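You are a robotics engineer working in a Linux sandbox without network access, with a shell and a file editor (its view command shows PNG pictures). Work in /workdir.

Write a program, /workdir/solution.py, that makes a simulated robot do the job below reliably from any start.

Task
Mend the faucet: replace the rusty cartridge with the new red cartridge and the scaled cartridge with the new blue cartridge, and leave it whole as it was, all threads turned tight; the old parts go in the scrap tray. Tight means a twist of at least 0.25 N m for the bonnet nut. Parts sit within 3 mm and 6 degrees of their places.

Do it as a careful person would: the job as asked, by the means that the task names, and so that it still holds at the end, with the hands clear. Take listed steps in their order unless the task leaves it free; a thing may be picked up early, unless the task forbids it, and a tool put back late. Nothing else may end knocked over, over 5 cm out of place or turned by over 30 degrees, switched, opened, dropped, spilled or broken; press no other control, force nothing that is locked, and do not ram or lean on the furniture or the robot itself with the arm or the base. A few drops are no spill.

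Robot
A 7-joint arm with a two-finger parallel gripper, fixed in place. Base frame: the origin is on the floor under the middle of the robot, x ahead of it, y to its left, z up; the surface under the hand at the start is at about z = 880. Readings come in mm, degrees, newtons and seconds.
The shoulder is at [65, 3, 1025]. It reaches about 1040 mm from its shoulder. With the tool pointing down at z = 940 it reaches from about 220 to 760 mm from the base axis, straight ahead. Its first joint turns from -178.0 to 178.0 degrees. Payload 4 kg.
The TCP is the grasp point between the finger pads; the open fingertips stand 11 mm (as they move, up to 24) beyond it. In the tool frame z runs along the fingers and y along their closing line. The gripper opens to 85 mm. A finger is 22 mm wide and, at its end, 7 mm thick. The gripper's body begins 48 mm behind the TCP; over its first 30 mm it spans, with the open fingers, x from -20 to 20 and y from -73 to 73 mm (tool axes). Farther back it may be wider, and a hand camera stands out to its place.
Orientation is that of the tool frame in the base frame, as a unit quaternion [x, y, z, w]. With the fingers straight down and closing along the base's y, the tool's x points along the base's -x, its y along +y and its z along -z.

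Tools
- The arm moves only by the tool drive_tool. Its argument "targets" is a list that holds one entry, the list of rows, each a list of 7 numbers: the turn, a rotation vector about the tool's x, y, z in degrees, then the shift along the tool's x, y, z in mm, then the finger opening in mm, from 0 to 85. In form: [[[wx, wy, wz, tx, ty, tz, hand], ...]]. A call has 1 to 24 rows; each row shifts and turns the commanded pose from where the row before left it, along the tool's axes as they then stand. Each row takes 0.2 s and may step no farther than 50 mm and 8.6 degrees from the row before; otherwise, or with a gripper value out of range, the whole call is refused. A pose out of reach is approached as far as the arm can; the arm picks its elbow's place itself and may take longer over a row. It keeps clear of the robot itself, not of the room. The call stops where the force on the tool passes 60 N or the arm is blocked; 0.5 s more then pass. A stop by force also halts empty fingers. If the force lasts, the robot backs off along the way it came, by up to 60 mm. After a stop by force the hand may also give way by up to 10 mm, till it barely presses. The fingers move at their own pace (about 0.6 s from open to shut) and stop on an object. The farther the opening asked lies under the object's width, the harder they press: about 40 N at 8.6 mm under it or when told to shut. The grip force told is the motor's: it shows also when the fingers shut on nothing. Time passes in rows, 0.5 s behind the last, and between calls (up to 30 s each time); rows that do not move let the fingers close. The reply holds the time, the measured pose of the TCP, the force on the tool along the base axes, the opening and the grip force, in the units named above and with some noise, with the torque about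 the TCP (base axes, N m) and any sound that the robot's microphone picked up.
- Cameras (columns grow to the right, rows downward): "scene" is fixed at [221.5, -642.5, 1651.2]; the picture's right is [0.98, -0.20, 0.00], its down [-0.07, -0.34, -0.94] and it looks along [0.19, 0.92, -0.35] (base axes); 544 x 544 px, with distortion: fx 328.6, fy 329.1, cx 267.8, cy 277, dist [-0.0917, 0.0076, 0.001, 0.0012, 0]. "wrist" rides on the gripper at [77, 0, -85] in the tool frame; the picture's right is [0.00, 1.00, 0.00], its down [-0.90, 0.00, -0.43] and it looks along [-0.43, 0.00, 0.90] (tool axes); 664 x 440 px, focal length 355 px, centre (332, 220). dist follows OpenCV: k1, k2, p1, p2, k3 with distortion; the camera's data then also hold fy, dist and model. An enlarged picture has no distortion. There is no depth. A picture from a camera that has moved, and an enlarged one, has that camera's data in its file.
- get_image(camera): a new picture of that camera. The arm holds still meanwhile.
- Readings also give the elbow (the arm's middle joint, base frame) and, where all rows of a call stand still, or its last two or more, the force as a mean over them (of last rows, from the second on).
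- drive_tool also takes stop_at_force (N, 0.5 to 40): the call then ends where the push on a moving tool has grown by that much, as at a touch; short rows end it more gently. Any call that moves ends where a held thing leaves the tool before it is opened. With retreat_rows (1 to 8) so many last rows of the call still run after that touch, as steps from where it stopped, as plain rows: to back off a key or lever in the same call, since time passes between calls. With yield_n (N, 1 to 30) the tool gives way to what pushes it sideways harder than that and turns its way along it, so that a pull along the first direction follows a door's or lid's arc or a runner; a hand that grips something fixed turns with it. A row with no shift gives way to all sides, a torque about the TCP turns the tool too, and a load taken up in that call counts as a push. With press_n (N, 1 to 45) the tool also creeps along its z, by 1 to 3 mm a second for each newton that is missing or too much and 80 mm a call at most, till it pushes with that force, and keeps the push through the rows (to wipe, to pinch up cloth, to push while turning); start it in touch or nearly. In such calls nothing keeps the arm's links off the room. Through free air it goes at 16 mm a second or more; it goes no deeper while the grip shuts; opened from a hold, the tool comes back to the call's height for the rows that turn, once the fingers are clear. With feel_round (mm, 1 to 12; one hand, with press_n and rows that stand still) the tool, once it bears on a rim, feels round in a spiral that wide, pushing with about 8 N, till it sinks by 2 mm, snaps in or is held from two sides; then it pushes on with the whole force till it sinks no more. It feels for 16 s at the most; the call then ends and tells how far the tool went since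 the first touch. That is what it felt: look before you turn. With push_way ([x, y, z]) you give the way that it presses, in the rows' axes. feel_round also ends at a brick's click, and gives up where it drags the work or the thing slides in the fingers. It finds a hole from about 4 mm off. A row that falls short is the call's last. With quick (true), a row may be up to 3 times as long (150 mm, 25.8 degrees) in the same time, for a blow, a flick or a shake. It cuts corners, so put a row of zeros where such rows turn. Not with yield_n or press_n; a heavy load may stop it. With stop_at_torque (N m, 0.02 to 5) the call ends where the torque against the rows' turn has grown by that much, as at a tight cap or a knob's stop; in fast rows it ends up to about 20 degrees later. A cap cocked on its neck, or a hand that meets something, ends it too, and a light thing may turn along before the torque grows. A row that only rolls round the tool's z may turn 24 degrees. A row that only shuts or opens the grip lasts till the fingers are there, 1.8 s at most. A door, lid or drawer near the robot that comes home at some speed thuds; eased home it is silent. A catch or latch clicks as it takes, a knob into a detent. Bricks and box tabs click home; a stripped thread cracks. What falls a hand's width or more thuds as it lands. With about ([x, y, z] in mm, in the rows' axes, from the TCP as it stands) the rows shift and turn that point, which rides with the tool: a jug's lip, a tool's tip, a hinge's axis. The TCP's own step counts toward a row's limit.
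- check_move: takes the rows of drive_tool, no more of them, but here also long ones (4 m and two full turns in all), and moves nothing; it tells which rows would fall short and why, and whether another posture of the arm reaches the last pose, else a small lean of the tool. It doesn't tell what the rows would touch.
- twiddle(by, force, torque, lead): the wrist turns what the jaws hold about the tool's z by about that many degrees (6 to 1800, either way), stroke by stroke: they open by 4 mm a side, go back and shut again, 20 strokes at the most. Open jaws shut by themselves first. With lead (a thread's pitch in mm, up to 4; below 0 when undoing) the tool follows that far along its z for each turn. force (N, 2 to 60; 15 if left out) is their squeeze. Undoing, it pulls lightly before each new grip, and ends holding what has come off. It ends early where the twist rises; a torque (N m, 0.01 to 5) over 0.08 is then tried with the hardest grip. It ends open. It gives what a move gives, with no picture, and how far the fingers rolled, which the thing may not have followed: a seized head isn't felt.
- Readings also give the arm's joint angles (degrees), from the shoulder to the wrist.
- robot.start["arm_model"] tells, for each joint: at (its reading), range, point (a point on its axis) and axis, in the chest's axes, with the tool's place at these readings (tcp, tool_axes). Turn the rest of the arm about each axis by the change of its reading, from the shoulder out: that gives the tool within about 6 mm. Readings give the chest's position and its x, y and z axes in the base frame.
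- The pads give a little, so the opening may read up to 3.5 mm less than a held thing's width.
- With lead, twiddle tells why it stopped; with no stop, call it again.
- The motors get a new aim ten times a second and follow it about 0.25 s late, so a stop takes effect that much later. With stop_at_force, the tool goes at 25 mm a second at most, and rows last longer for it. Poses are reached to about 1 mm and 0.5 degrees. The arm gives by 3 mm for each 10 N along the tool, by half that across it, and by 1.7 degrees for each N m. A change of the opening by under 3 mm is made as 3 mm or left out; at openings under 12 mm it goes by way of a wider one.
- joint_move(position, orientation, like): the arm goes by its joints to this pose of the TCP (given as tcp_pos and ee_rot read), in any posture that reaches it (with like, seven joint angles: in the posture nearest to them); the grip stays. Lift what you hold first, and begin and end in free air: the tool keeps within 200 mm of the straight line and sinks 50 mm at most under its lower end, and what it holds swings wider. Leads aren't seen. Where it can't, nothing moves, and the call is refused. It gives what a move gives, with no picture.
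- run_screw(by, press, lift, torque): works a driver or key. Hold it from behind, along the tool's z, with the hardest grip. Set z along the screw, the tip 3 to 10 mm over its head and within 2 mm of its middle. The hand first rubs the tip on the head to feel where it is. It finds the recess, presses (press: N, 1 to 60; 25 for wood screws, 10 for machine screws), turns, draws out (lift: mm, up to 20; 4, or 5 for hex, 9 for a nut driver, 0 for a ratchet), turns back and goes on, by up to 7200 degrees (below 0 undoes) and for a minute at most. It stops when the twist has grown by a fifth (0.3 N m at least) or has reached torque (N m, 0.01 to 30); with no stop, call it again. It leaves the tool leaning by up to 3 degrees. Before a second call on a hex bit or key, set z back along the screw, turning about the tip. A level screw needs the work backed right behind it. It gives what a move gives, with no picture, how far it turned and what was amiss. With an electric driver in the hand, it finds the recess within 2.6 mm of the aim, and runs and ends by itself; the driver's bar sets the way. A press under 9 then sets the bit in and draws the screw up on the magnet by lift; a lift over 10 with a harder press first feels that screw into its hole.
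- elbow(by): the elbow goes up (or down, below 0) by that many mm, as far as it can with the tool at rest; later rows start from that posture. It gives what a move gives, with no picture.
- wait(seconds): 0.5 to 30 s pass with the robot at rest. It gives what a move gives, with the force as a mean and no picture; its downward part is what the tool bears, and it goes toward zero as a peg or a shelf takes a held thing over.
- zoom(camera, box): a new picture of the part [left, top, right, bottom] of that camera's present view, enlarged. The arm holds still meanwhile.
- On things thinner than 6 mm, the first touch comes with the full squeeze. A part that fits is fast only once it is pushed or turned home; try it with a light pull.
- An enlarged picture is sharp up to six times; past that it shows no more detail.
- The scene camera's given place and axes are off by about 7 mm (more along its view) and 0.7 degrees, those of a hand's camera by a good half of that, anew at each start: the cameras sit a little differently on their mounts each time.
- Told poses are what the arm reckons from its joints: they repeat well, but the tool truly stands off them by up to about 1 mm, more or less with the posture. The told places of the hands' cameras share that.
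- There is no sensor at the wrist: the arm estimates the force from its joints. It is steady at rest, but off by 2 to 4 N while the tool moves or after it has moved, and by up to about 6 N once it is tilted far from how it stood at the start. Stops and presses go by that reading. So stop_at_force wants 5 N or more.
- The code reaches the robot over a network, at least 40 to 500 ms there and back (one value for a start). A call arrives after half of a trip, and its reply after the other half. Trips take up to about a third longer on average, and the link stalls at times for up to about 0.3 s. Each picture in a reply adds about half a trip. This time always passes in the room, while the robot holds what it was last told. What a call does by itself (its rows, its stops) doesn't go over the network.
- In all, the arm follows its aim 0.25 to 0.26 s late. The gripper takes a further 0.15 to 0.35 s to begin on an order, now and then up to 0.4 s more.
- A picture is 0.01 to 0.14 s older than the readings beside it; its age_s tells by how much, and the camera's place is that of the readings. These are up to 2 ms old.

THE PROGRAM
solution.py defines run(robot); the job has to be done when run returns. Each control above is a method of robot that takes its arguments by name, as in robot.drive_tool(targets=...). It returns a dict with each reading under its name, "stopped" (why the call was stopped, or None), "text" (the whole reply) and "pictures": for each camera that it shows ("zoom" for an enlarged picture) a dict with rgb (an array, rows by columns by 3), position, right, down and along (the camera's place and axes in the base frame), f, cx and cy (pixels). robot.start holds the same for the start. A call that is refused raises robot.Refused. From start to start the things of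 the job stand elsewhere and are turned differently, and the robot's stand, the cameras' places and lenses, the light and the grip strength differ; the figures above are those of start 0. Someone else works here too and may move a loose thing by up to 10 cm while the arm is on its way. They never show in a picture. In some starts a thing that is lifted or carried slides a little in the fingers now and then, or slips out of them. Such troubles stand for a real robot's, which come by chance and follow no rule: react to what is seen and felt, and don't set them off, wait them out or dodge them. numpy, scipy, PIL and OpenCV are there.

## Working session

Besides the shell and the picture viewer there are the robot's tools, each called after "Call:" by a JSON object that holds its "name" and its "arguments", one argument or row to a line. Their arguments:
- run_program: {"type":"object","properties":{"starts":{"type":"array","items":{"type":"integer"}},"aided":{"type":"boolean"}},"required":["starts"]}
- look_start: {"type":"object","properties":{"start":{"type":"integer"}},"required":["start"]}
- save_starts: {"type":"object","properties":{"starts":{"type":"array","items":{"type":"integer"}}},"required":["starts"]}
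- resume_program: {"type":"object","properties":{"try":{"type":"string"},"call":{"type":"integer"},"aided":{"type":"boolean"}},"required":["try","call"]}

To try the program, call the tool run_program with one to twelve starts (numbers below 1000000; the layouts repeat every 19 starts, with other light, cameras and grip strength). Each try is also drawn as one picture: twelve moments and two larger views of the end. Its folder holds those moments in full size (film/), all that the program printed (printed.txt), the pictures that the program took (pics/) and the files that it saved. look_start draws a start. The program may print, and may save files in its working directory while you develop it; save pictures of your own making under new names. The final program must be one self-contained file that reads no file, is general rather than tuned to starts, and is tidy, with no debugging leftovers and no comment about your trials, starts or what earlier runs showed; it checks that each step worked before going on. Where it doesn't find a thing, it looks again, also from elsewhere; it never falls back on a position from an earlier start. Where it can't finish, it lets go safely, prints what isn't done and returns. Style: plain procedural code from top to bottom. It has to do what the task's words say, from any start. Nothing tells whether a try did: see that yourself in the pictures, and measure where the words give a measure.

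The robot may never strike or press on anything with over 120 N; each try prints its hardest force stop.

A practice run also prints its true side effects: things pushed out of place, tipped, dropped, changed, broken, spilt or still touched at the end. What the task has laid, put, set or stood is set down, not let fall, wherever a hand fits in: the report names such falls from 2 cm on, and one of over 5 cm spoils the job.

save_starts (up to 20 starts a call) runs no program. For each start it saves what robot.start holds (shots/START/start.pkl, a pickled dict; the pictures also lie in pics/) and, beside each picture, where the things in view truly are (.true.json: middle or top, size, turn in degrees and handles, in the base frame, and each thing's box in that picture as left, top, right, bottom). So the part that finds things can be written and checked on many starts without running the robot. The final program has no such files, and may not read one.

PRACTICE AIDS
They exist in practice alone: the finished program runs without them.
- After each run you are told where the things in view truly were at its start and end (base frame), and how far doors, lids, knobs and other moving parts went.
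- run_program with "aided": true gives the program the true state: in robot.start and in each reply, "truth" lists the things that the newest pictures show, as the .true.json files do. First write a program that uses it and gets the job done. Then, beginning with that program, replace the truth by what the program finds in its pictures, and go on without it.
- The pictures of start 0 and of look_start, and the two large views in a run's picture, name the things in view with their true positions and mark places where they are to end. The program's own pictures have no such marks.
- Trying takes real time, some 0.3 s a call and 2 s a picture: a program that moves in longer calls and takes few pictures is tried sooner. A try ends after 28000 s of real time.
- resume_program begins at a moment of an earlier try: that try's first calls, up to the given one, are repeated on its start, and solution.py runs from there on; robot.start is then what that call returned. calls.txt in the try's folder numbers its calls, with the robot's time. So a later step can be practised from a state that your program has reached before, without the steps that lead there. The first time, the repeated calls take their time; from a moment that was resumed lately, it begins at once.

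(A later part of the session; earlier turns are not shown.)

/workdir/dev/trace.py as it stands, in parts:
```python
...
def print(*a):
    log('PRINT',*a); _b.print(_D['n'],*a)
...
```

```bash
cd /workdir && cat src/h_carry.py
```

```text
# ---------------------------------------------------------------- picking up and putting down

def points_of(part):
    return part_points(part['shape'], part['foot'], part['axes'])


def clear_height(place, without=None):
    """The height at which a fingertip or a foot passes over this place."""
    if place in S['valves']:
        return 14 + max(part['foot'][2] + part['shape']['top'] for part in parts_at(place) if part is not without)
    if place == 'astray':
        under = [side for side, valve in S['valves'].items() if apart(valve['seat']['foot'], without['foot']) < 45]
        return max([40 + points_of(without)[:, 2].min()] + [clear_height(side) for side in under])
    return S['bench'] + 14 + (TRAY_HEIGHT if place == 'tray' else 0)


def effort(p, R):
    return abs(last_joint(p, R) - last_joint(S['p'], S['R']))


def hazard(blocks, points, poses):
    """A cost for the hand in these poses, for coming near things or near a failed try; without end if it cannot be there."""
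    p, R = poses[0]
    if not all(reachable(*pose) for pose in poses) or p[2] + (points[points[:, 2] < -20] @ R[2]).min() < S['bench'] + 3:
        return np.inf
    spare = room(blocks, points, poses, 2)
    misses = sum(np.linalg.norm(p - q) < 25 and R[:, 2] @ Q[:, 2] > 0.95 and abs(R[:, 1] @ Q[:, 1]) > 0.9 for q, Q in S['misses'])
    return 150 * max(11 - spare, 0) + 200 * cluttered(points, p, R) + 1500 * misses if spare > 2 else np.inf


def best_placing(part, grasp, place, goals, limit=np.inf):
    """The best way, under this cost, to set down a part that is held by this grasp: cost, hand pose and spot."""
    blocks = obstacles([part] + (parts_at(place) if place in S['valves'] else []))
    offset, axes = grasp['hold']
    stand, upright = offset + axes @ grasp['stance'][0], axes @ grasp['stance'][1]
    points, best = hand_points(grasp['open']), (limit, None, None, None)
    for cost, spot, spin in goals:
        if cost >= best[0]:
            break
        R = turn(spin * UP) @ upright.T
        p = spot - R @ stand
        cost += 0.4 * effort(p, R)
        if cost < best[0]:
            cost += hazard(blocks, points, [(p, R), (p + (clear_height(place, part) - spot[2]) * UP, R)])
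            best = min(best, (cost, p, R, spot), key=by_first)
    return best


def approaches(part):
    """Tool axes for gripping a part, each with the direction that is to end upward: its own z, or else another."""
    axes = part['axes']
    axis, twists = axes[:, 2], range(0, 360, 15)
    if abs(axis[2]) < 0.7:
        frames = [hand_axes(bearing(axis) + twist) for twist in twists]
    else:
        frames = [axes @ turn([0 if axis[2] > 0 else 180, 0, 0]) @ hand_axes(twist) for twist in twists]
    for frame in frames:
        ups = [axis]
        if abs(axis[2]) < 0.7:
            ups.append(unit(UP - axis * axis[2]))
        elif axis[2] < 0:
            ups = [-axis]
            if part['shape'] is not HANDLE or abs(frame[:, 1] @ axes[:, 0]) > 0.99:
                ups += [frame[:, 0], -frame[:, 0]]
        for pitch in range(-60, 61, 12):
            R = frame @ turn([0, pitch, 0])
            yield from ((R, up) for up in ups if min(-R[2, 2], -R[:, 2] @ up) > 0.48 and abs(R[:, 1] @ up) < 0.25)


def grip_point(points, p, R, up, width, shallow):
    """Move the TCP from p till the fingertips stay over the part's underside. Without a width, find it. Tells both."""
    if width is None:
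        local = (points[points[:, 2] > points[:, 2].min() + shallow - 1] - p) @ R
        span = local[np.abs(local[:, 0]) < 18, 1]
        p, width = p + (span.min() + span.max()) / 2 * R[:, 1], np.ptp(span)
    tips = np.array([(x, y, fingertip(width) - 0.5) for x in (-11, 11) for y in (-width / 2, width / 2)]) @ R.T
    for way, gap in ((UP, 1 + shallow), (up, 1)):
        p = p + way * max((points @ way).min() + gap - ((p + tips) @ way).min(), 0)
    return p, width


def grasps(part, lay):
    """Ways to grip a part and then to lay it down, or else to stand it up, each with a cost."""
    shape, foot, axes = part['shape'], part['foot'], part['axes']
    points, tilted = points_of(part), abs(axes[2, 2]) < 0.7
    for R, up in approaches(part):
        along_axis, along_lever = abs(R[:, 1] @ axes[:, 2]), abs(R[:, 1] @ axes[:, 0]) * (shape is HANDLE)
        across = max(along_axis, along_lever) < 0.3
        skewed = not across and max(along_axis, along_lever) < 0.97
        ends_upright, as_it_is = up @ axes[:, 2] > 0.5, up[2] > 0.9 and not tilted
        if (lay and ends_upright and not as_it_is) or (not lay and (skewed or not ends_upright)):
            continue
        stance = (np.zeros(3), np.eye(3))
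        if lay:
            spot = points.mean(0) + ((points - points.mean(0)) @ up).min() * up
            level = axes[:, 2] if abs(up @ axes[:, 2]) < 0.5 else axes[:, 1]
            stance = ((spot - foot) @ axes, axes.T @ np.column_stack([level, np.cross(up, level), up]))
        leans = np.degrees(np.arccos(np.clip([-R[2, 2], -R[:, 2] @ up], -1, 1)))
        cost = 15 * leans.sum() + 20 * np.ptp(leans) + 2000 * abs(R[2, 1]) + 1500 * skewed
        cost += 1150 * (along_axis + along_lever) if across else 1000
        cost += 2000 * (1 + part['tries']) * (lay and as_it_is)
        for (index, (height, width)), shallow in product(enumerate(shape['grips']), (0, 10)):
            p = foot + (20 if along_lever > 0.7 and tilted else height) * axes[:, 2]
            p, width = grip_point(points, p, R, up, width if across else None, shallow)
            grasp = {'p': p, 'R': R, 'hold': ((foot - p) @ R, R.T @ axes), 'stance': stance, 'width': width,
                     'plain': across and not (index or shallow or lay), 'skewed': skewed, 'lay': lay}
            more = 600 * index + 150 * shallow + effort(p, R)
            if shape is HANDLE and part['place'] in S['valves']:
                more += 12 * max(apart(p - HAND_LENGTH * R[:, 2], SHOULDER) - STRONG_REACH, 0)
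            for slack in (17, 8):
                yield cost + more + 60 * (17 - slack), dict(grasp, open=min(width + slack, 85))


def best_grasp(part, place, goals, limit):
    """The plainest grasp, under this cost, that has room both here and at the goal, or None."""
    blocks, best = obstacles(beside(part)), (limit, None)
    top = max(points_of(part)[:, 2].max() + 14, clear_height(part['place'], part))
    for cost, grasp in sorted(grasps(part, place == 'aside'), key=by_first):
        p, R = grasp['p'], grasp['R']
        if cost + goals[0][0] >= best[0] or not (grasp['plain'] or {place, part['place']}.isdisjoint(S['valves'])):
            continue
        tip, half = fingertip(grasp['width']), grasp['open'] / 2
        if room(blocks, box_points((-11, 11), (-half, half), (tip, tip), pitch=4), [(p, R)]) < 0:
            continue        # something else would come between the fingers
        grasp['above'] = above = at_height(p, top + TIP + 3)
        cost += hazard(blocks, hand_points(grasp['open']), [(p, R), ((p + above) / 2, R), (above, R)])
        if cost < best[0]:
            cost += 100 * np.clip(10 - room(blocks, hand_points(grasp['width']), [(p + 80 * UP, R)]), 0, 15)
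            more, there, _, _ = best_placing(part, grasp, place, goals, best[0] - cost)
            if there is not None:
                best = (cost + more, grasp)
    return best[1]


def draw_off(part):
    """Free the held part from its valve by a light pull, else by short brisk ones. Tells whether it came."""
    p, R = S['p'], S['R']
    if feel_to(p + 8 * UP, R, force=10):
        return True
    for step in () if part['shape'] is NUT else (6, 9, 17):
        move(p + 16 * UP, R, step)
        if S['p'][2] - p[2] > 12 and S['force'][2] > -12:
            return True
        move(p, R, step=4)
    return False


def pick_up(part, grasp):
    """Take a part by this grasp and lift it clear."""
    source, p, R, above = part['place'], grasp['p'], grasp['R'], grasp['above']
    S['grip'] = grasp['open']
    S['misses'].append((p, R))
    travel(above, R)
    if source != 'astray':
        found = sight(part, 6)
        if not found or (source in S['valves'] and apart(found[0], part['foot']) > 2.5):
            raise Trouble(f"the {part['name']} has moved")
        if source not in S['valves']:
            p, above = p + found[0] - part['foot'], above + found[0] - part['foot']
            part['foot'], part['axes'] = found
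    settle(above, R)
    if not feel_to(p, R):
        move(above, R)
        raise Trouble(f"the fingers met something on their way round the {part['name']}")
    settle(p, R)
    if (4 if grasp['skewed'] else grasp['width'] - 4) < set_grip(0) < grasp['width'] + 4:
        offset = (part['foot'] - S['p']) @ S['R']
        grasp.update(width=S['width'], hold=(np.array([offset[0], grasp['hold'][0][1], offset[2]]), S['R'].T @ part['axes']))
        clear = S['p'] + (clear_height(source, part) - points_of(part)[:, 2].min()) * UP
        S['held'] = part
        part.update(place='hand', grasp=grasp)
        if source in ('bench', 'tray') or draw_off(part):
            S['misses'].pop()
            return move(clear, R, step=5)
        S['held'], part['place'] = None, source
    set_grip(grasp['open'])
    move(above, R)
    if part['shape'] is NUT and source in S['valves']:
        turn_nut(source, 360)
    raise Trouble(f"the {part['name']} did not come along")


def has_slid(part):
    """See whether the held part has slid between the fingers; if so, take note of how it sits now."""
    shape, (offset, axes) = part['shape'], part['grasp']['hold']
    view = look_closely(S['p'] + S['R'] @ (offset + shape['top'] / 2 * axes[:, 2]), 72 if shape is HANDLE else 42)
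    p, R = S['p'], S['R']
    foot, axes = p + R @ offset, R @ axes
    shifts, turns = R.T[[0, 2]], [R[:, 1], axes[:, 2]] if shape is HANDLE else [R[:, 1]]
    near = fit_finely([view], shape, foot, axes, shifts, turns)
    pivots = [turn(pitch * R[:, 1]) for pitch in range(-24, 25, 6)]
    far = max((fit_shift(view, shape, p + Q @ (foot - p) + sag * R[:, 2], Q @ axes, 14, R[:, [0, 2, 1]])
               for Q in pivots for sag in (0, 16)), key=by_first)
    far = fit_finely([view], shape, *far[1:], shifts, turns)
    share, new_foot, new_axes = far if far[0] > near[0] + 0.08 else near
    shift, depthwise = new_foot - foot, unit(foot + 0.8 * shape['top'] * axes[:, 2] - view['p'])
    shift -= 0.7 * (shift @ depthwise) * depthwise      # one picture tells depth poorly
    slid = share > 0.4 and (np.linalg.norm(shift) > 2.3 or angle_between(axes, new_axes) > 3.5)
    if slid:
        part['grasp']['hold'] = ((new_foot - p) @ R, R.T @ new_axes)
    return slid


def hover(part, place, goals):
    """Carry the held part to just over the best of the goals: the hand's pose for setting it down, and the spot."""
    _, p, R, spot = best_placing(part, part['grasp'], place, goals)
    if spot is None:
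        raise Trouble(f"the hand has no room to put the {part['name']} down")
    above = p + (clear_height(place) - spot[2]) * UP
    try:
        travel(above, R)
    except Trouble:
        if S['held']:
            S['misses'].append((p, R))
        raise
    settle(above, R)
    return p, R, spot


def put_down(part, place, goals):
    """Carry the held part to one of the goals, lower it by touch and let go."""
    shape, grasp, on_valve = part['shape'], part['grasp'], place in S['valves']
    p, R, spot = hover(part, place, goals)
    if not grasp['lay'] and (has_slid(part) or abs(S['width'] - grasp['width']) > 5):
        if on_valve:
            raise Trouble(f"the {part['name']} has slid in the fingers")
        p, R, spot = hover(part, place, sorted([(5 * apart(goal[1], spot), *goal[1:]) for goal in goals], key=by_first))
    if place == 'tray' and tray_has_moved(look()):
        raise Trouble('the scrap tray has moved')
    above, down = S['p'], [float(x) for x in -R[2]]
    feel_to(p - 5 * UP, R)
    if on_valve and S['p'][2] - p[2] > 4.5:
        drive([[0] * 6] * 2, press_n=12, feel_round=3, push_way=down)
    short = S['p'][2] - p[2] > (4.5 if on_valve else 8)
    if short and (on_valve or place == 'tray'):
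        move(above, R, step=5)
        S['misses'].append((p, R))
        raise Trouble(f"the {part['name']} met something on its way down")
    if on_valve and shape is not NUT:
        drive([[0] * 6] * 10, press_n=15, push_way=down)
        move(S['p'] + 0.3 * UP * max(S['force'][2] - 3, 0))
    part.update(foot=p + R @ grasp['hold'][0], axes=R @ grasp['hold'][1])
    S['held'], part['place'] = None, 'astray' if short or grasp['lay'] else place
    set_grip(grasp['open'])
    move(at_height(S['p'], max(clear_height(place), points_of(part)[:, 2].max() + 14) + TIP + 3))


def goals_at(part, place):
    if place in ('bench', 'aside'):
        return bench_goals(part, place == 'aside')
    if place == 'tray':
        find_tray()
        return tray_goals(part)
    check_valve(place)
    if part['shape'] is CARTRIDGE:
        find_ports(part)
    return valve_goals(part, place)


def stages(part, place):
    """Where a part may go next on its way to a place, the best first, each with the most that a grasp may cost."""
    if part['place'] == 'astray':
        part['tries'] += 1
        return [('bench', 3000 + 2000 * part['tries']), ('aside', np.inf)]
    part['tries'] = 0
    direct = part['place'] == 'bench' if place in S['valves'] else place == 'tray'
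    return [(place, np.inf)] * direct + [('bench', np.inf)] + [('aside', np.inf)] * (part['place'] == 'bench')


def carry(part, place):
    """Take a part one stage nearer to its place: straight there, else by way of the bench. Tells where it went."""
    if S['held']:
        goal = 'aside' if part['grasp']['lay'] else 'bench' if place in S['valves'] else place
        put_down(part, goal, goals_at(part, goal))
        if goal == 'bench' and len(S['misses']) > 1:
            part['place'] = 'astray'        # it may not stand the way up that it is thought to
        return goal
    for goal, limit in stages(part, place):
        goals = goals_at(part, goal)
        grasp = best_grasp(part, goal, goals, limit)
        if grasp:
            pick_up(part, grasp)
            put_down(part, goal, goals)
            return goal
    if place == 'tray' and within_tray(middle_of(part)):
        part['place'] = place
        return place
    raise Trouble(f"the hand has no room to take the {part['name']}")


def bring(part, place):
    """Take a part to the bench, the tray or a valve, and see that it is there."""
    went, S['misses'] = None if place in S['valves'] else place, []
    for _ in range(24):
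        try:
            if not S['held']:
                locate(part)
                if part['place'] == place and (went == place or place == 'bench'):
                    return
            went = None
            went = carry(part, place)
        except Trouble as trouble:
            print(f'Trying again: {trouble}.')
    raise Trouble(f"the {part['name']} could not be brought to its place")
```

```bash
cd /workdir && cat src/i_screw.py src/z_run.py; cat dev/trace.py; ls dev
```

```text
# ---------------------------------------------------------------- turning the nuts

def free_sweep(side):
    """The first and last yaw of the widest roll that the open hand can make round this valve's nut."""
    p = at_height(S['valves'][side]['seat']['foot'], S['bench'] + NUT['seated'] + NUT_GRIP)
    blocks, points = obstacles(parts_at(side)), hand_points(NUT_OPENING)
    sweeps = [[]]
    for yaw in azimuth(p) + np.arange(5 - ROLL_RANGE, ROLL_RANGE, 5):
        if room(blocks, points, [(p, hand_axes(yaw))]) > 9:
            sweeps[-1].append(yaw)
        else:
            sweeps.append([])
    widest = max(sweeps, key=len)
    if len(widest) < 10:
        raise Trouble(f'the hand has no room to turn the {side} bonnet nut')
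    return widest[0], widest[-1]


def turn_nut(side, angle):
    """Turn a nut stroke by stroke: undo it by this angle, or (below 0) do it up till it is tight. Tells if it is."""
    nut, way = S['valves'][side]['nut'], np.sign(angle)
    first, last = free_sweep(side)[::int(way)]
    seated = S['bench'] + NUT['seated']
    S['grip'] = NUT_OPENING
    if apart(S['p'], nut['foot']) > 3:
        travel(at_height(nut['foot'], clear_height(side) + TIP), hand_axes(first))
    move(at_height(nut['foot'], S['p'][2]), hand_axes(first))
    if not feel_to(nut['foot'] + NUT_GRIP * UP):
        move(at_height(S['p'], clear_height(side) + TIP))
        raise Trouble(f"the fingers met something on their way round the {nut['name']}")
    turned, stops = 0.0, 0
    while turned < abs(angle) - 5 and stops < 2:
        settle(nut['foot'] + NUT_GRIP * UP, hand_axes(first))
        if abs(set_grip(0) - NUT_WIDTH) > 4:
            break
        if way > 0:
            stroke, stopped = roll(min(last - first, angle - turned), 14, THREAD_PITCH)
        else:
            drive([[0, 0, 0, 0, 0, 1.0]])
            stroke, stopped = roll(last - first, 10 if turned + first - last < 750 else 3.4, THREAD_PITCH,
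                                   stop_at_torque=TIGHT_TORQUE * (1 if turned < 1400 else 0.7))
        turned += stroke
        stops = (stops + 1 if stroke < 25 else 1) if stopped else 0
        height = nut['foot'][2] + way * stroke / 360 * THREAD_PITCH
        nut['foot'] = at_height(nut['foot'], np.clip(height, seated, seated + THREAD_LENGTH))
        set_grip(NUT_OPENING)
        if turned < abs(angle) - 5 and stops < 2:
            roll(-way * max(stroke, 1), 22)
    move(at_height(S['p'], clear_height(side) + TIP))
    if stops == 2:
        nut['foot'] = at_height(nut['foot'], seated)
    return stops == 2 and turned > 600


# ---------------------------------------------------------------- the job

def undo_nut(side):
    """Unscrew the nut. Should that go wrong, it is turned further when it does not lift off."""
    try:
        check_valve(side)
        turn_nut(side, 1100)
    except Trouble as trouble:
        print(f'Trying again: {trouble}.')


def fit_cartridge(side):
    """Put the new cartridge in; if it has twisted on the way, take it out and begin anew."""
    cartridge = S['valves'][side]['new']
    for allowed in (3.5, 3.5, 5, 5.5):
        bring(cartridge, side)
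        try:
            if abs(twist_of(cartridge)) <= allowed:
                return
            print(f"Trying again: the {cartridge['name']} sits twisted.")
        except Trouble as trouble:
            print(f'Trying again: {trouble}.')
    raise Trouble(f"the {cartridge['name']} does not sit straight")


def fit_nut(side):
    """Put the nut on and turn it tight; if it does not run true, take it off and begin anew."""
    nut = S['valves'][side]['nut']
    for _ in range(3):
        bring(nut, side)
        try:
            if turn_nut(side, -2000):
                return check_valve(side)
            print(f"Trying again: the {nut['name']} did not come tight.")
            turn_nut(side, 360)
        except Trouble as trouble:
            print(f'Trying again: {trouble}.')
    raise Trouble(f"the {nut['name']} does not come tight")


def press_cap(side):
    """Press a handle down with the fingertips. Tells whether it snapped in, or sits as low as it did at first."""
    above = cap_of(side) + (TIP + 30) * UP
    for force in (25, 45, 45, 45):
        met = touch_cap(side)
        home = met and force > 25 and S['p'][2] < S['touches'][side] + 0.55
        if met and not home:
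            home = 'snap' in drive([[0] * 6] * 12, press_n=force)['text'].partition('heard')[2]
        move(above, step=8)
        settle(above, S['R'])
        if home or not met:
            break
    set_grip(85)
    return home


def fit_handle(side):
    """Put the handle on and press it home, with its lever as it was."""
    handle = S['valves'][side]['handle']
    for _ in range(3):
        bring(handle, side)
        try:
            home = press_cap(side)
            check_valve(side)
            if home and abs(wrap(bearing(handle['axes'][:, 0]) - valve_goals(handle, side)[0][2])) < 4:
                return
            print(f"Trying again: the {handle['name']} does not sit as it should.")
        except Trouble as trouble:
            print(f'Trying again: {trouble}.')
    raise Trouble(f"the {handle['name']} does not go home")


def mend(side):
    valve = S['valves'][side]
    bring(valve['handle'], 'bench')
    undo_nut(side)
    bring(valve['nut'], 'bench')
    bring(valve['old'], 'tray')
    fit_cartridge(side)
    fit_nut(side)
    fit_handle(side)


def let_go():
    """Lower whatever is still in the hand till it rests on something, open, and rise clear."""
    if S['held']:
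        S['held'] = None
        feel_to(at_height(S['p'], S['bench'] + TIP))
        set_grip(min(S['width'] + 12, 85))
    move(at_height(S['p'], min(max(S['p'][2] + 60, S['bench'] + 200), ceiling(S['p'], S['R']))))


def list_undone():
    if not S['valves']:
        print('Neither cartridge is replaced.')
    for side, valve in S['valves'].items():
        for key, place in (('old', 'tray'), ('new', side), ('nut', side), ('handle', side)):
            if valve[key]['place'] != place:
                print(f"The {valve[key]['name']} is not in its place.")


def run(robot):
    S.update(robot=robot, mount=np.zeros(6), bench=880.0, grip=85, held=None, tray=None, valves={},
             misses=[], clutter=(np.zeros(3), np.zeros((2, 2), np.float32)))
    note(robot.start)
    lens = view_of(robot.start['pictures']['wrist'])
    S.update(lens=lens, eye=(lens['p'] - S['p']) @ S['R'], eye_axes=S['R'].T @ lens['R'], eye_offset=np.zeros(3))
    try:
        measure_faucet()
        survey()
        find_tray()
        for valve in S['valves'].values():
            find_cartridge(valve['new'])
        map_clutter()
        for side in S['valves']:
            mend(side)
        find_tray()
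        for valve in S['valves'].values():
            bring(valve['old'], 'tray')
        print('Both cartridges are replaced, the faucet is whole again and the old parts are in the scrap tray.')
    except (Trouble, robot.Refused) as trouble:
        print(f'Not finished: {trouble}.')
        list_undone()
    let_go()


# ======== development tracing
import builtins as _b, pickle as _pk, time as _tm, re as _re, traceback as _tb
np.set_printoptions(precision=2,suppress=True,linewidth=220)
_D={'n':0,'truth':None,'clock':0,'depth':0,'meta':{},'snap':{}}
def log(*a):
    with open('log.txt','a') as f: _b.print('%4d %5.0f '%(_D['n'],_D['clock'])+'  '*_D['depth'],*a,file=f)
def print(*a):
    log('PRINT',*a); _b.print(_D['n'],*a)
class _Proxy:
    def __init__(s,r): s._r=r; s.start=r.start; s.Refused=r.Refused
    def __getattr__(s,name):
        def call(**k):
            if 'lens' in S: _D['snap'][_D['n']]=_pk.dumps({k:(dict(v,rgb=None,edges=None) if k=='lens' else v) for k,v in S.items() if k not in('robot','survey','clutter')})
            _D['n']+=1
            r=getattr(s._r,name)(**k)
            if r.get('truth') is not None and r.get('pictures'): _D['truth']=r['truth']
            if 'clock' in r: _D['clock']=r['clock']
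            _D['last']=r
            heard=_re.findall(r'heard.*',r['text'])
            if name in('zoom','get_image'):
                h=S.get('held')
                _D['meta'][_D['n']]=dict(eye=S['eye'],eye_axes=S['eye_axes'],eye_offset=S['eye_offset'],p=S['p'],R=S['R'],width=S['width'],mount=S['mount'],bench=S['bench'],truth=r.get('truth'),held=h and dict(h),parts=[dict(q) for q in S.get('parts',[])])
            elif r['stopped'] or heard or 'short' in r['text'] or k.get('press_n'):
                log('>',name,{a:b for a,b in k.items() if a not in('targets','push_way')},'stop:',(r['stopped'] or '')[:70],heard,np.array(r['tcp_pos']),'F',np.array(r['force']),'Tz',r['wrist_torque'][2],'w',r['grip_width'], r['text'][:150].replace('\n',' | ') if 'short' in r['text'] or k.get('feel_round') else '')
            return r
        return call
def _truth(part):
    T=_D['truth'] or []
    n=part['name']; key='bonnet nut' if 'nut' in n else n.replace('handle','lever handle')
    c=[t for t in T if t['name']==key and 'centre' in t]
    if not c: return None
    ref=S['p'] if part['place']=='hand' or part['foot'] is None else part['foot']
    return min(c,key=lambda t:np.linalg.norm(np.array(t['centre'])-ref))
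def _ts(t): return '-' if t is None else 'T%s yaw%s tilt%s z%s'%(t['centre'],t['yaw'],t['tilt'],t['foot_top_z'])
def _fmt(x):
    if isinstance(x,dict): return x.get('name','{}')
    if isinstance(x,(list,tuple)): return '[%d]'%len(x) if len(x)>4 else '('+' '.join(_fmt(y) for y in x)+')'
    if isinstance(x,np.ndarray): return str(x) if x.ndim==1 else ('ax%.1f/%.1f'%(bearing(x[:,0]),np.degrees(np.arccos(min(1,abs(x[2,2]))))) if x.shape==(3,3) else 'arr')
    if isinstance(x,float): return '%.2f'%x
    return str(x)
def _trace(name,enter=False,extra=None):
    if name not in globals(): return
    f=globals()[name]
    def g(*a,**k):
        if enter: log(name,*map(_fmt,a)); _D['depth']+=1
        t=_tm.process_time()
        try: r=f(*a,**k)
        except Exception as e:
            if enter: _D['depth']-=1
            log('!!',name,repr(e)); raise
        if enter: _D['depth']-=1
        if not enter or r is not None or extra: log(name,*([] if enter else map(_fmt,a)),'->',_fmt(r),extra(a,r) if extra else '',('cpu%.1f'%(_tm.process_time()-t) if _tm.process_time()-t>1.5 and not enter else ''))
        return r
    globals()[name]=g
for _n in ('bring','pick_up','put_down','turn_nut','check_valve','find_cartridge','bench_goals','measure_faucet','survey','find_tray','refind_faucet','draw_off','press_cap','search'): _trace(_n,True)
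for _n in ('follow_valve','fit_nearby','fit_tray','free_sweep','roll'): _trace(_n)
_trace('fit_mount',extra=lambda a,r:'eye %s off %s mount %s bench %.2f %s %s'%(S['eye'],S['eye_offset'],S['mount'],S['bench'],cap_of('hot'),cap_of('cold')))
_trace('changed_spots',extra=lambda a,r:' '.join('%.2f%s'%(h,p.round()) for h,p in r))
_trace('collar_colour')
_trace('twist_of',extra=lambda a,r:'line %.1f %s'%(faucet_line(),_ts(_truth(a[0]))))
_trace('fit_anyhow',extra=lambda a,r:'mid %s z %s x %s'%(r[1]+a[1]['top']/2*r[2][:,2],r[2][:,2],r[2][:,0]))
_trace('identify',extra=lambda a,r:a[0]['place']+' '+_ts(_truth(a[0])))
_trace('best_grasp',extra=lambda a,r:r and 'p %s z %s yaw %.0f w %.1f/%.0f lay %s'%(r['p'],r['R'][:,2],yaw_and_lean(r['R'])[0],r['width'],r['open'],r['lay']))
_trace('sight',extra=lambda a,r:_ts(_truth(a[0])))
_trace('find_ports',extra=lambda a,r:'spin %.1f %s'%(bearing(a[0]['axes'][:,0]),_ts(_truth(a[0]))))
_trace('has_slid',extra=lambda a,r:'hold %s pitch %.1f | p %s %s %s'%(a[0]['grasp']['hold'][0],np.degrees(np.arcsin(a[0]['grasp']['hold'][1][0,2])),S['p'],_fmt(S['R']),_ts(_truth(a[0]))))
_trace('feel_to',extra=lambda a,r:'at %s F %s'%(S['p'],S['force']))
_trace('travel',extra=lambda a,r:'err %.1f j %s drift %.0f'%(np.linalg.norm(S['p']-a[0]),S['joints'].round(),wrap(S['joints'][6]-last_joint(S['p'],S['R']))))
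_thm=tray_has_moved
def tray_has_moved(view):
    x, y, _ = level_grid(np.zeros(3), 120, 5).reshape(-1, 3).T
    beyond = np.maximum(np.abs(x) - TRAY_HALF[0], np.abs(y) - TRAY_HALF[1])
    pixels = project(view, in_tray(x[:, None], y[:, None], TRAY_HEIGHT / 2))
    rgb = sample(view['rgb'], pixels)
    yellow, telling = tint(rgb, 'yellow') > 0.4, in_picture(view, pixels) & (rgb.max(-1) > 100)
    log('traycheck yellow',np.sum(yellow&telling),'out',np.sum(yellow&telling&(beyond>16)),'gaps',np.sum(~yellow&telling&(beyond<-12)))
    return _thm(view)
_ff=fit_finely
def fit_finely(view,shape,foot,axes,shifts,turns=(),slacks=(0.6,0.3)):
    r=_ff(view,shape,foot,axes,shifts,turns,slacks)
    if len(view)>1: log('  multi %.2f'%r[0],r[1],r[2][:,2],r[2][:,0]) if r[0]>0.3 else 0
    if S.get('held') and shape is S['held']['shape'] and len(turns): log('  inhand %.2f'%r[0],(r[1]-S['p'])@S['R']-S['held']['grasp']['hold'][0],'%.1f'%angle_between(r[2],S['R']@S['held']['grasp']['hold'][1]))
    return r
_run=run
def run(robot):
    try: _run(_Proxy(robot))
    except Exception: log(_tb.format_exc()); _b.print('CRASH',_tb.format_exc()[-300:])
    finally:
        log('END cpu %.0f'%_tm.process_time())
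        _pk.dump(_D['meta'],open('meta.pkl','wb')); _pk.dump(_D['snap'],open('snap.pkl','wb')); _pk.dump([{k:x for k,x in v.items() if k!='edges'} for v in S.get('survey',[])],open('survey.pkl','wb')); _pk.dump(S.get('clutter'),open('clutter.pkl','wb'))
def restore(robot,run,n):
    S.update(_pk.loads(_pk.load(open(f'/workdir/runs/{run}/snap.pkl','rb'))[n])); S['robot']=robot; _D['n']=n
    S['survey']=_pk.load(open(f'/workdir/runs/{run}/survey.pkl','rb'))
    S['clutter']=_pk.load(open(f'/workdir/runs/{run}/clutter.pkl','rb'))
    S.setdefault('elbow',SHOULDER+400*UP)
    S['lens']['rgb']=np.zeros((440,664,3),np.uint8); S['lens'].pop('edges',0)
    for q in S['parts']: q['shape']={26:NUT if 'rests' in q['shape'] or 'grip' in q['shape'] else SEAT,69:CARTRIDGE,28.5:HANDLE}[q['shape']['top']]

data.py
e1.py
e2.py
e3.py
e4.py
e5.py
e6.py
e7.py
e8.py
e9.py
ed.py
env.py
f1.py
f2.py
f3.py
f4.py
f5.py
f6.py
f7.py
f8.py
f9.py
final.py
g1.py
g10.py
g11.py
g12.py
g13.py
g2.py
g3.py
g4.py
g5.py
g6.py
g7.py
g8.py
g9.py
h1.py
h2.py
h3.py
h4.py
h5.py
held.sh
holds.py
ih.py
lg.sh
lib0.py
log.py
mc.py
mc.sh
mont.py
n1.py
n2.py
n3.py
n4.py
n5.py
n6.py
rl.sh
t1.py
trace.py
v0.py
x1.py
x2.py
x3.py
x4.py
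x5.py
y0.py
y1.py
y2.py
y3.py
y4.py
y5.py
y6.py
y7.py
y8.py
```

```bash
cd /workdir && ls runs/058_start1410 && head -5 runs/058_start1410/calls.txt && ls runs/058_start1410/pics | wc -l && ls runs/058_start1410/pics | grep png | tr '\n' ' ' | cut -c1-6000; cat dev/mont.py; cat dev/y8.py; df -h . | tail -1
```

```text
calls.txt
film
film.png
pics
printed.txt
solution.py
1 1.4 s drive_tool
2 1.9 s get_image
3 2.6 s get_image
4 6.0 s joint_move
5 6.4 s get_image
862
000_scene.png 000_wrist.png 002_scene.png 003_wrist.png 005_wrist.png 006_wrist.png 010_wrist.png 014_wrist.png 018_wrist.png 022_wrist.png 026_wrist.png 028_wrist.png 031_wrist.png 033_wrist.png 038_wrist.png 040_wrist.png 045_wrist.png 070_wrist.png 072_wrist.png 075_wrist.png 077_wrist.png 081_wrist.png 083_wrist.png 086_wrist.png 089_zoom.png 092_zoom.png 096_zoom.png 098_zoom.png 1003_zoom.png 1007_wrist.png 1010_wrist.png 1012_wrist.png 1014_wrist.png 1017_wrist.png 1019_wrist.png 1024_zoom.png 1026_zoom.png 1029_zoom.png 1034_zoom.png 1037_zoom.png 103_zoom.png 1040_zoom.png 1043_wrist.png 1046_wrist.png 1048_zoom.png 1050_zoom.png 1052_zoom.png 1055_wrist.png 1057_wrist.png 105_zoom.png 1060_wrist.png 1063_wrist.png 1065_wrist.png 1067_wrist.png 1070_zoom.png 1073_zoom.png 1076_zoom.png 1079_zoom.png 1081_zoom.png 1084_zoom.png 1087_wrist.png 108_zoom.png 1090_wrist.png 1093_zoom.png 1095_zoom.png 1097_zoom.png 1100_wrist.png 1103_wrist.png 1106_wrist.png 1109_wrist.png 110_zoom.png 1112_wrist.png 1114_wrist.png 1116_zoom.png 1118_zoom.png 1120_zoom.png 1123_zoom.png 1125_zoom.png 1127_zoom.png 1129_wrist.png 1130_wrist.png 1133_zoom.png 1136_zoom.png 1138_zoom.png 113_zoom.png 1142_wrist.png 1145_wrist.png 1147_wrist.png 1149_wrist.png 1152_wrist.png 1154_wrist.png 1156_zoom.png 1158_zoom.png 1161_zoom.png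 1163_zoom.png 1164_zoom.png 1167_zoom.png 1170_wrist.png 1171_wrist.png 1173_zoom.png 1174_zoom.png 1176_zoom.png 1178_wrist.png 1179_wrist.png 1181_zoom.png 1185_zoom.png 1188_zoom.png 118_zoom.png 1192_wrist.png 1194_wrist.png 1198_wrist.png 1200_wrist.png 1202_wrist.png 1204_wrist.png 1206_zoom.png 1208_zoom.png 1211_zoom.png 1214_zoom.png 1215_zoom.png 1218_zoom.png 121_zoom.png 1220_wrist.png 1221_wrist.png 1224_zoom.png 1227_zoom.png 1230_zoom.png 1233_wrist.png 1235_wrist.png 1238_wrist.png 1241_wrist.png 1244_wrist.png 1247_wrist.png 124_wrist.png 1250_zoom.png 1253_zoom.png 1255_zoom.png 1258_zoom.png 1259_zoom.png 1262_zoom.png 1264_wrist.png 1265_wrist.png 1268_zoom.png 1271_zoom.png 1273_zoom.png 1276_wrist.png 1278_wrist.png 127_zoom.png 1280_wrist.png 1282_wrist.png 1285_wrist.png 1288_wrist.png 1291_zoom.png 1293_zoom.png 1296_zoom.png 1299_zoom.png 1300_zoom.png 1303_zoom.png 1305_wrist.png 1306_wrist.png 1308_zoom.png 1311_zoom.png 1314_zoom.png 1318_wrist.png 1320_wrist.png 1322_wrist.png 1324_wrist.png 1326_wrist.png 1328_wrist.png 1331_zoom.png 1333_zoom.png 1336_zoom.png 1339_zoom.png 1340_zoom.png 1342_zoom.png 1345_wrist.png 1347_wrist.png 1351_zoom.png 1353_zoom.png 1355_zoom.png 1358_wrist.png 1360_wrist.png 1362_wrist.png 1365_wrist.png 1368_wrist.png 1371_wrist.png 1374_zoom.png 1376_zoom.png 1378_zoom.png 1380_zoom.png 1381_zoom.png 1384_zoom.png 1388_wrist.png 1390_wrist.png 1393_zoom.png 1396_zoom.png 1398_zoom.png 1402_wrist.png 1405_wrist.png 1408_wrist.png 1410_wrist.png 1412_wrist.png 1415_wrist.png 1417_zoom.png 1420_zoom.png 1423_zoom.png 1426_zoom.png 1427_zoom.png 1430_zoom.png 1432_wrist.png 1433_wrist.png 1436_zoom.png 1439_zoom.png 1441_zoom.png 1444_wrist.png 1447_wrist.png 1450_wrist.png 1452_wrist.png 1454_wrist.png 1458_wrist.png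 1460_zoom.png 1463_zoom.png 1468_zoom.png 1471_zoom.png 1473_zoom.png 1476_zoom.png 1478_wrist.png 1479_wrist.png 147_zoom.png 1482_zoom.png 1486_zoom.png 1488_zoom.png 1492_wrist.png 1495_wrist.png 1497_wrist.png 1499_wrist.png 1502_wrist.png 1504_wrist.png 1507_zoom.png 1509_zoom.png 1511_zoom.png 1514_zoom.png 1517_zoom.png 1519_zoom.png 1522_wrist.png 1523_wrist.png 1526_zoom.png 1529_zoom.png 1531_zoom.png 1534_wrist.png 1536_wrist.png 1539_wrist.png 1541_wrist.png 1543_wrist.png 1545_wrist.png 1548_zoom.png 1550_zoom.png 1553_zoom.png 1555_zoom.png 1556_zoom.png 1558_zoom.png 1560_wrist.png 1561_wrist.png 1563_zoom.png 1564_zoom.png 1566_zoom.png 1568_wrist.png 1569_wrist.png 156_zoom.png 159_zoom.png 210_zoom.png 214_wrist.png 218_zoom.png 230_zoom.png 240_zoom.png 243_zoom.png 245_wrist.png 248_zoom.png 260_zoom.png 262_wrist.png 270_zoom.png 274_zoom.png 278_zoom.png 282_zoom.png 284_zoom.png 286_zoom.png 298_zoom.png 309_zoom.png 311_zoom.png 313_zoom.png 315_zoom.png 319_zoom.png 332_zoom.png 340_zoom.png 420_zoom.png 422_zoom.png 424_zoom.png 427_zoom.png 442_zoom.png 452_zoom.png 476_zoom.png 479_zoom.png 481_wrist.png 483_zoom.png 501_zoom.png 509_zoom.png 512_zoom.png 593_zoom.png 597_zoom.png 599_wrist.png 603_zoom.png 615_zoom.png 623_zoom.png 625_zoom.png 628_wrist.png 631_zoom.png 646_zoom.png 647_wrist.png 654_zoom.png 658_zoom.png 660_zoom.png 662_zoom.png 665_zoom.png 668_zoom.png 679_zoom.png 688_zoom.png 689_zoom.png 691_zoom.png 693_zoom.png 696_zoom.png 712_wrist.png 714_wrist.png 716_wrist.png 718_wrist.png 721_wrist.png 724_wrist.png 726_zoom.png 728_zoom.png 730_zoom.png 734_zoom.png 737_zoom.png 740_zoom.png 743_zoom.png 745_zoom.png 747_zoom.png 749_zoom.png 753_zoom.png 755_zoom.png 758_zoom.png 761_zoom.png 763_zoom.png 766_wrist.png 767_wrist.png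 769_zoom.png 772_zoom.png 775_zoom.png 778_wrist.png 781_wrist.png 783_zoom.png 786_zoom.png 788_zoom.png 793_wrist.png 796_wrist.png 798_wrist.png 801_wrist.png 804_wrist.png 807_wrist.png 811_zoom.png 813_zoom.png 816_zoom.png 820_zoom.png 823_zoom.png 826_zoom.png 830_zoom.png 833_zoom.png 836_zoom.png 838_zoom.png 840_zoom.png 842_zoom.png 844_zoom.png 848_zoom.png 850_zoom.png 852_wrist.png 853_wrist.png 855_zoom.png 858_zoom.png 862_zoom.png 864_wrist.png 865_wrist.png 868_zoom.png 871_zoom.png 874_zoom.png 876_wrist.png 877_wrist.png 881_zoom.png 884_zoom.png 886_zoom.png 888_wrist.png 889_wrist.png 903_zoom.png 907_zoom.png 911_zoom.png 917_wrist.png 920_wrist.png 922_wrist.png 925_wrist.png 928_wrist.png 931_wrist.png 936_zoom.png 938_zoom.png 941_zoom.png 944_zoom.png 946_zoom.png 949_zoom.png 954_zoom.png 957_zoom.png 961_zoom.png 963_zoom.png 966_zoom.png 968_zoom.png 970_zoom.png 973_zoom.png 975_zoom.png 978_wrist.png 979_wrist.png 981_zoom.png 983_zoom.png 985_zoom.png 990_wrist.png 991_wrist.png 994_zoom.png 999_zoo
import sys,glob
from PIL import Image, ImageDraw
out=sys.argv[1]; cols=int(sys.argv[2]); fs=sys.argv[3:]
ims=[Image.open(f).convert('RGB') for f in fs]
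w=max(i.width for i in ims); h=max(i.height for i in ims)
W=Image.new('RGB',(w*cols,h*((len(ims)+cols-1)//cols)))
for i,(im,f) in enumerate(zip(ims,fs)):
    ImageDraw.Draw(im).text((3,3),f.replace('runs/','').replace('pics/',''),fill=(0,255,0))
    W.paste(im,(w*(i%cols),h*(i//cols)))
if W.width>2000: W=W.resize((2000,W.height*2000//W.width),Image.LANCZOS)
W.save(out)

_fp=find_ports; _tw={}
def find_ports(part):
    _fp(part)
    if part['name'] not in _tw:
        _tw[part['name']]=e=float(np.random.default_rng(int(abs(part['foot'][0]*100))).choice([-9,-7,-5,5,7,9]))
        part['axes']=turn(e*UP)@part['axes']; log('INJECT',e)
/dev/vda        252G  6.0G   76G   8% /
```

```bash
cd /workdir && cat runs/058_start1410/printed.txt | head -8; grep -n -i "left the tool\|thud\|heard" runs/058_start1410/calls.txt | cut -c1-260 | head -20; echo; grep -n -i "left the tool\|thud\|heard" runs/058_start1409/calls.txt | cut -c1-260 | head -20
```

```text
Trying again: the cold bonnet nut slipped out of the fingers.
Trying again: the hand has no room to take the cold bonnet nut.
Trying again: the hand has no room to take the cold bonnet nut.
Trying again: the hand has no room to take the cold bonnet nut.
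Trying again: the hand has no room to take the cold bonnet nut.
Trying again: the hand has no room to take the cold bonnet nut.
Trying again: the cold bonnet nut did not come along.
Trying again: the hand has no room to take the cold bonnet nut.
```

```bash
cd /workdir && P=runs/058_start1410/pics && python3 dev/mont.py /tmp/a.png 4 $P/696_zoom.png $P/712_wrist.png $P/714_wrist.png $P/716_wrist.png $P/718_wrist.png $P/721_wrist.png $P/724_wrist.png $P/726_zoom.png $P/728_zoom.png $P/730_zoom.png $P/734_zoom.png $P/737_zoom.png $P/740_zoom.png $P/743_zoom.png $P/745_zoom.png $P/747_zoom.png; sed -n 690,760p runs/058_start1410/calls.txt | tr '\n' ';'
```

```text
690 1312.6 s drive_tool;691 1313.2 s zoom;692 1317.4 s drive_tool;693 1317.9 s zoom;694 1352.8 s drive_tool;695 1353.4 s zoom;696 1355.8 s drive_tool;697 1356.9 s drive_tool;698 1357.4 s zoom;699 1359.9 s drive_tool;700 1360.5 s zoom;701 1367.7 s drive_tool;702 1368.9 s drive_tool;703 1369.3 s get_image;704 1370.2 s get_image;705 1374.3 s drive_tool;706 1374.8 s zoom;707 1377.2 s drive_tool;708 1378.3 s drive_tool;709 1378.7 s zoom;710 1381.1 s drive_tool;711 1382.3 s drive_tool;712 1382.8 s zoom;713 1390.5 s drive_tool;714 1391.6 s drive_tool;715 1392.1 s get_image;716 1393.8 s drive_tool;717 1395.0 s drive_tool;718 1395.4 s get_image;719 1399.3 s drive_tool;720 1399.8 s zoom;721 1406.0 s drive_tool;722 1408.1 s drive_tool;723 1408.5 s zoom;724 1412.8 s drive_tool;725 1413.5 s zoom;726 1419.2 s drive_tool;727 1422.9 s drive_tool;728 1424.1 s drive_tool;729 1424.6 s get_image;730 1427.5 s drive_tool;731 1428.7 s drive_tool;732 1429.2 s get_image;733 1431.7 s drive_tool;734 1432.1 s get_image;735 1434.9 s drive_tool;736 1436.0 s drive_tool;737 1436.5 s get_image;738 1440.5 s drive_tool;739 1442.6 s drive_tool;740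 1443.2 s get_image;741 1446.5 s drive_tool;742 1447.8 s drive_tool;743 1448.3 s get_image;744 1450.2 s drive_tool;745 1452.2 s drive_tool;746 1453.4 s drive_tool;747 1453.9 s zoom;748 1458.0 s drive_tool;749 1458.5 s zoom;750 1464.6 s drive_tool;751 1466.8 s drive_tool;752 1467.2 s zoom;753 1503.2 s drive_tool;754 1505.0 s drive_tool;755 1505.5 s zoom;756 1508.4 s elbow;757 1510.0 s drive_tool;758 1510.4 s zoom;759 1515.6 s drive_tool;760 1516.7 s drive_tool;
```

View /tmp/a.png

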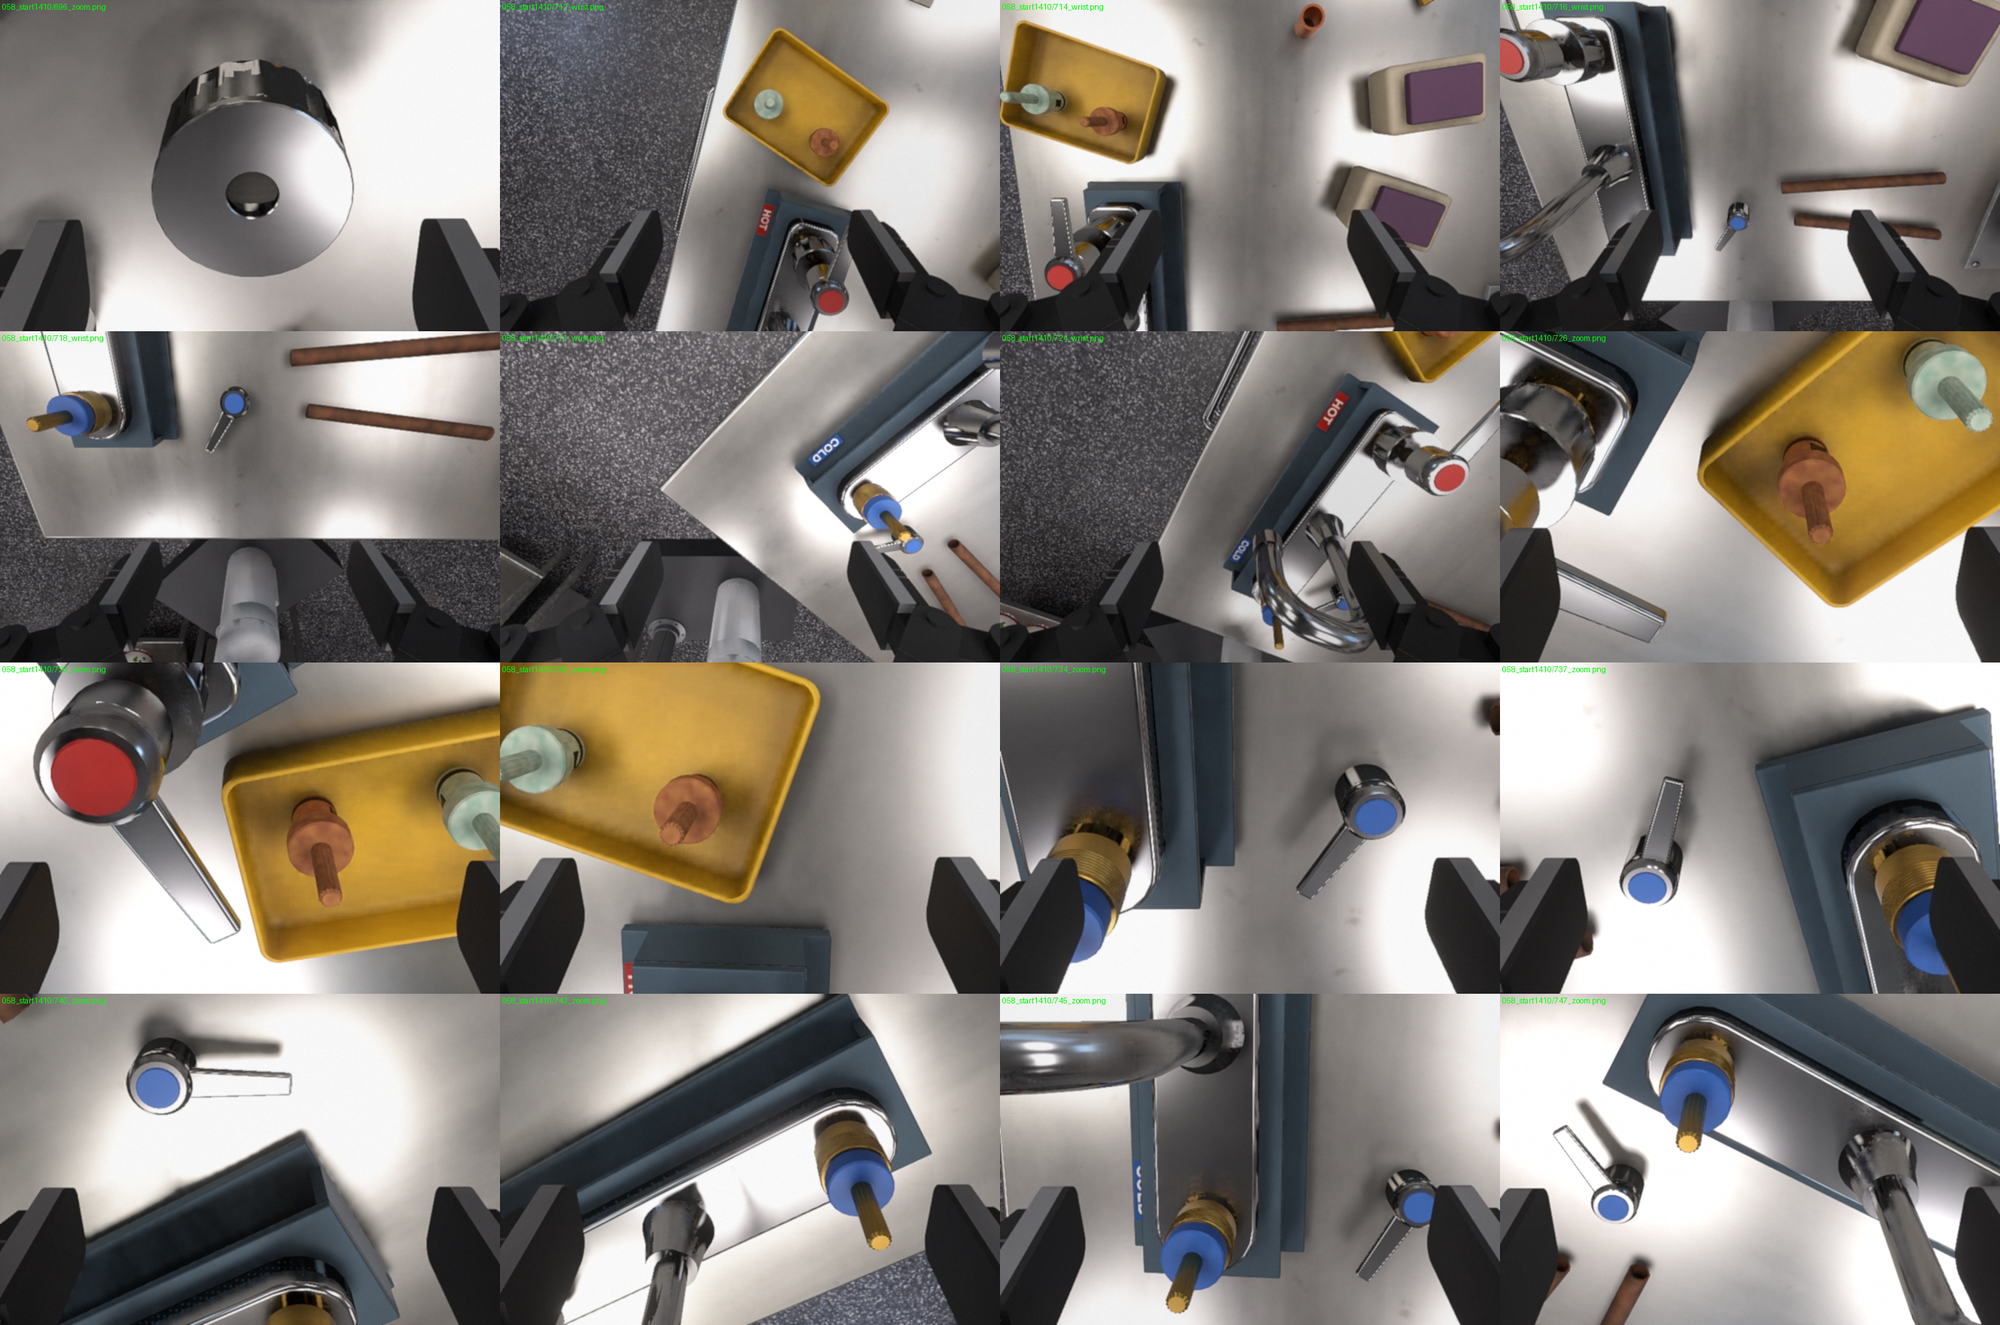

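```bash
cd /workdir && cat > dev/callmap.py <<'E'
import sys,os,re
run=sys.argv[1]
calls=[l.split() for l in open(f'runs/{run}/calls.txt')]
pc=[c for c in calls if c[3] in('zoom','get_image')]
ps=sorted((int(f.split('_')[0]),f) for f in os.listdir(f'runs/{run}/pics') if f.endswith('.png') and not f.startswith('000'))
print(len(pc),len(ps))
lo,hi=int(sys.argv[2]),int(sys.argv[3])
for c,p in zip(pc,ps):
    if lo<=p[0]<=hi: print(c[0],c[1],p[1])
E
python3 dev/callmap.py 058_start1410 680 726; sed -n 650,675p runs/058_start1410/calls.txt | tr '\n' ';'; cat dev/y0.py | head -30; cat build.sh; ls runs/058_start1410/film
```

```text
429 429
628 1173.3 688_zoom.png
629 1174.1 689_zoom.png
631 1177.5 691_zoom.png
633 1181.0 693_zoom.png
636 1185.6 696_zoom.png
651 1210.2 712_wrist.png
653 1213.9 714_wrist.png
655 1216.8 716_wrist.png
657 1220.1 718_wrist.png
660 1225.0 721_wrist.png
663 1229.9 724_wrist.png
665 1234.3 726_zoom.png
650 1209.8 s drive_tool;651 1210.2 s get_image;652 1213.5 s drive_tool;653 1213.9 s get_image;654 1216.4 s drive_tool;655 1216.8 s get_image;656 1219.7 s drive_tool;657 1220.1 s get_image;658 1223.4 s drive_tool;659 1224.5 s drive_tool;660 1225.0 s get_image;661 1228.3 s drive_tool;662 1229.5 s drive_tool;663 1229.9 s get_image;664 1233.6 s drive_tool;665 1234.3 s zoom;666 1236.2 s drive_tool;667 1236.8 s zoom;668 1242.3 s drive_tool;669 1242.8 s zoom;670 1249.8 s drive_tool;671 1252.8 s drive_tool;672 1254.5 s drive_tool;673 1255.0 s zoom;674 1260.5 s drive_tool;675 1261.1 s zoom;def drop(part, along, front, height, lean, speed=0, yaw=None):
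    locate(part)
    goals=parking_goals(part); g=best_grasp(part,'bench',goals); pick_up(part,g)
    p=on_faucet(along,front,height); R=hand_axes(yaw_and_lean(S['R'])[0] if yaw is None else yaw,np.array(lean,float))
    travel(p,R)
    S['held']=None; S['grip']=85
    d=S['R'].T@(speed*heading(faucet_line()))
    drive([[0,0,0,*d]]*3); part.update(place='lost',foot=S['p']); rest(5)
    log('DROPPED',part['name'],S['p'])
def recover(part,place='bench'):
    try: bring(part,place); log('RECOVERED',part['name'],_ts(_truth(part)))
    except Trouble as t: log('FAILED',t); raise
def prelude(robot):
    S.update(robot=robot, mount=np.zeros(6), bench=880.0, grip=85, held=None, tray=None)
    note(robot.start)
    lens = view_of(robot.start['pictures']['wrist'])
    S.update(lens=lens, eye=(lens['p'] - S['p']) @ S['R'], eye_axes=S['R'].T @ lens['R'], eye_offset=np.zeros(3))
    measure_faucet(); survey(); find_tray()
    for valve in S['valves'].values(): find_cartridge(valve['new'])
    map_clutter(); valve=S['valves']['hot']
    bring(valve['handle'], 'bench'); check_valve('hot'); turn_nut('hot', 1100); bring(valve['nut'], 'bench')
    log('PRELUDE DONE')
_id=identify
_cnt=[0]
def identify(part,spot):
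    _cnt[0]+=1
    if _cnt[0]>_LIM[0]: raise RuntimeError('dev limit')
    return _id(part,spot)
_LIM=[12]
#!/bin/bash
cd /workdir; cat src/[a-z]_*.py "$@" > solution.py; python3 -m pyflakes solution.py 2>/dev/null; python3 -c "import solution"; wc -l solution.py
00_0s.png
01_68s.png
02_150s.png
03_291s.png
04_567s.png
05_786s.png
06_1074s.png
07_1503s.png
08_2063s.png
09_2413s.png
10_2824s.png
11_3234s.png
```

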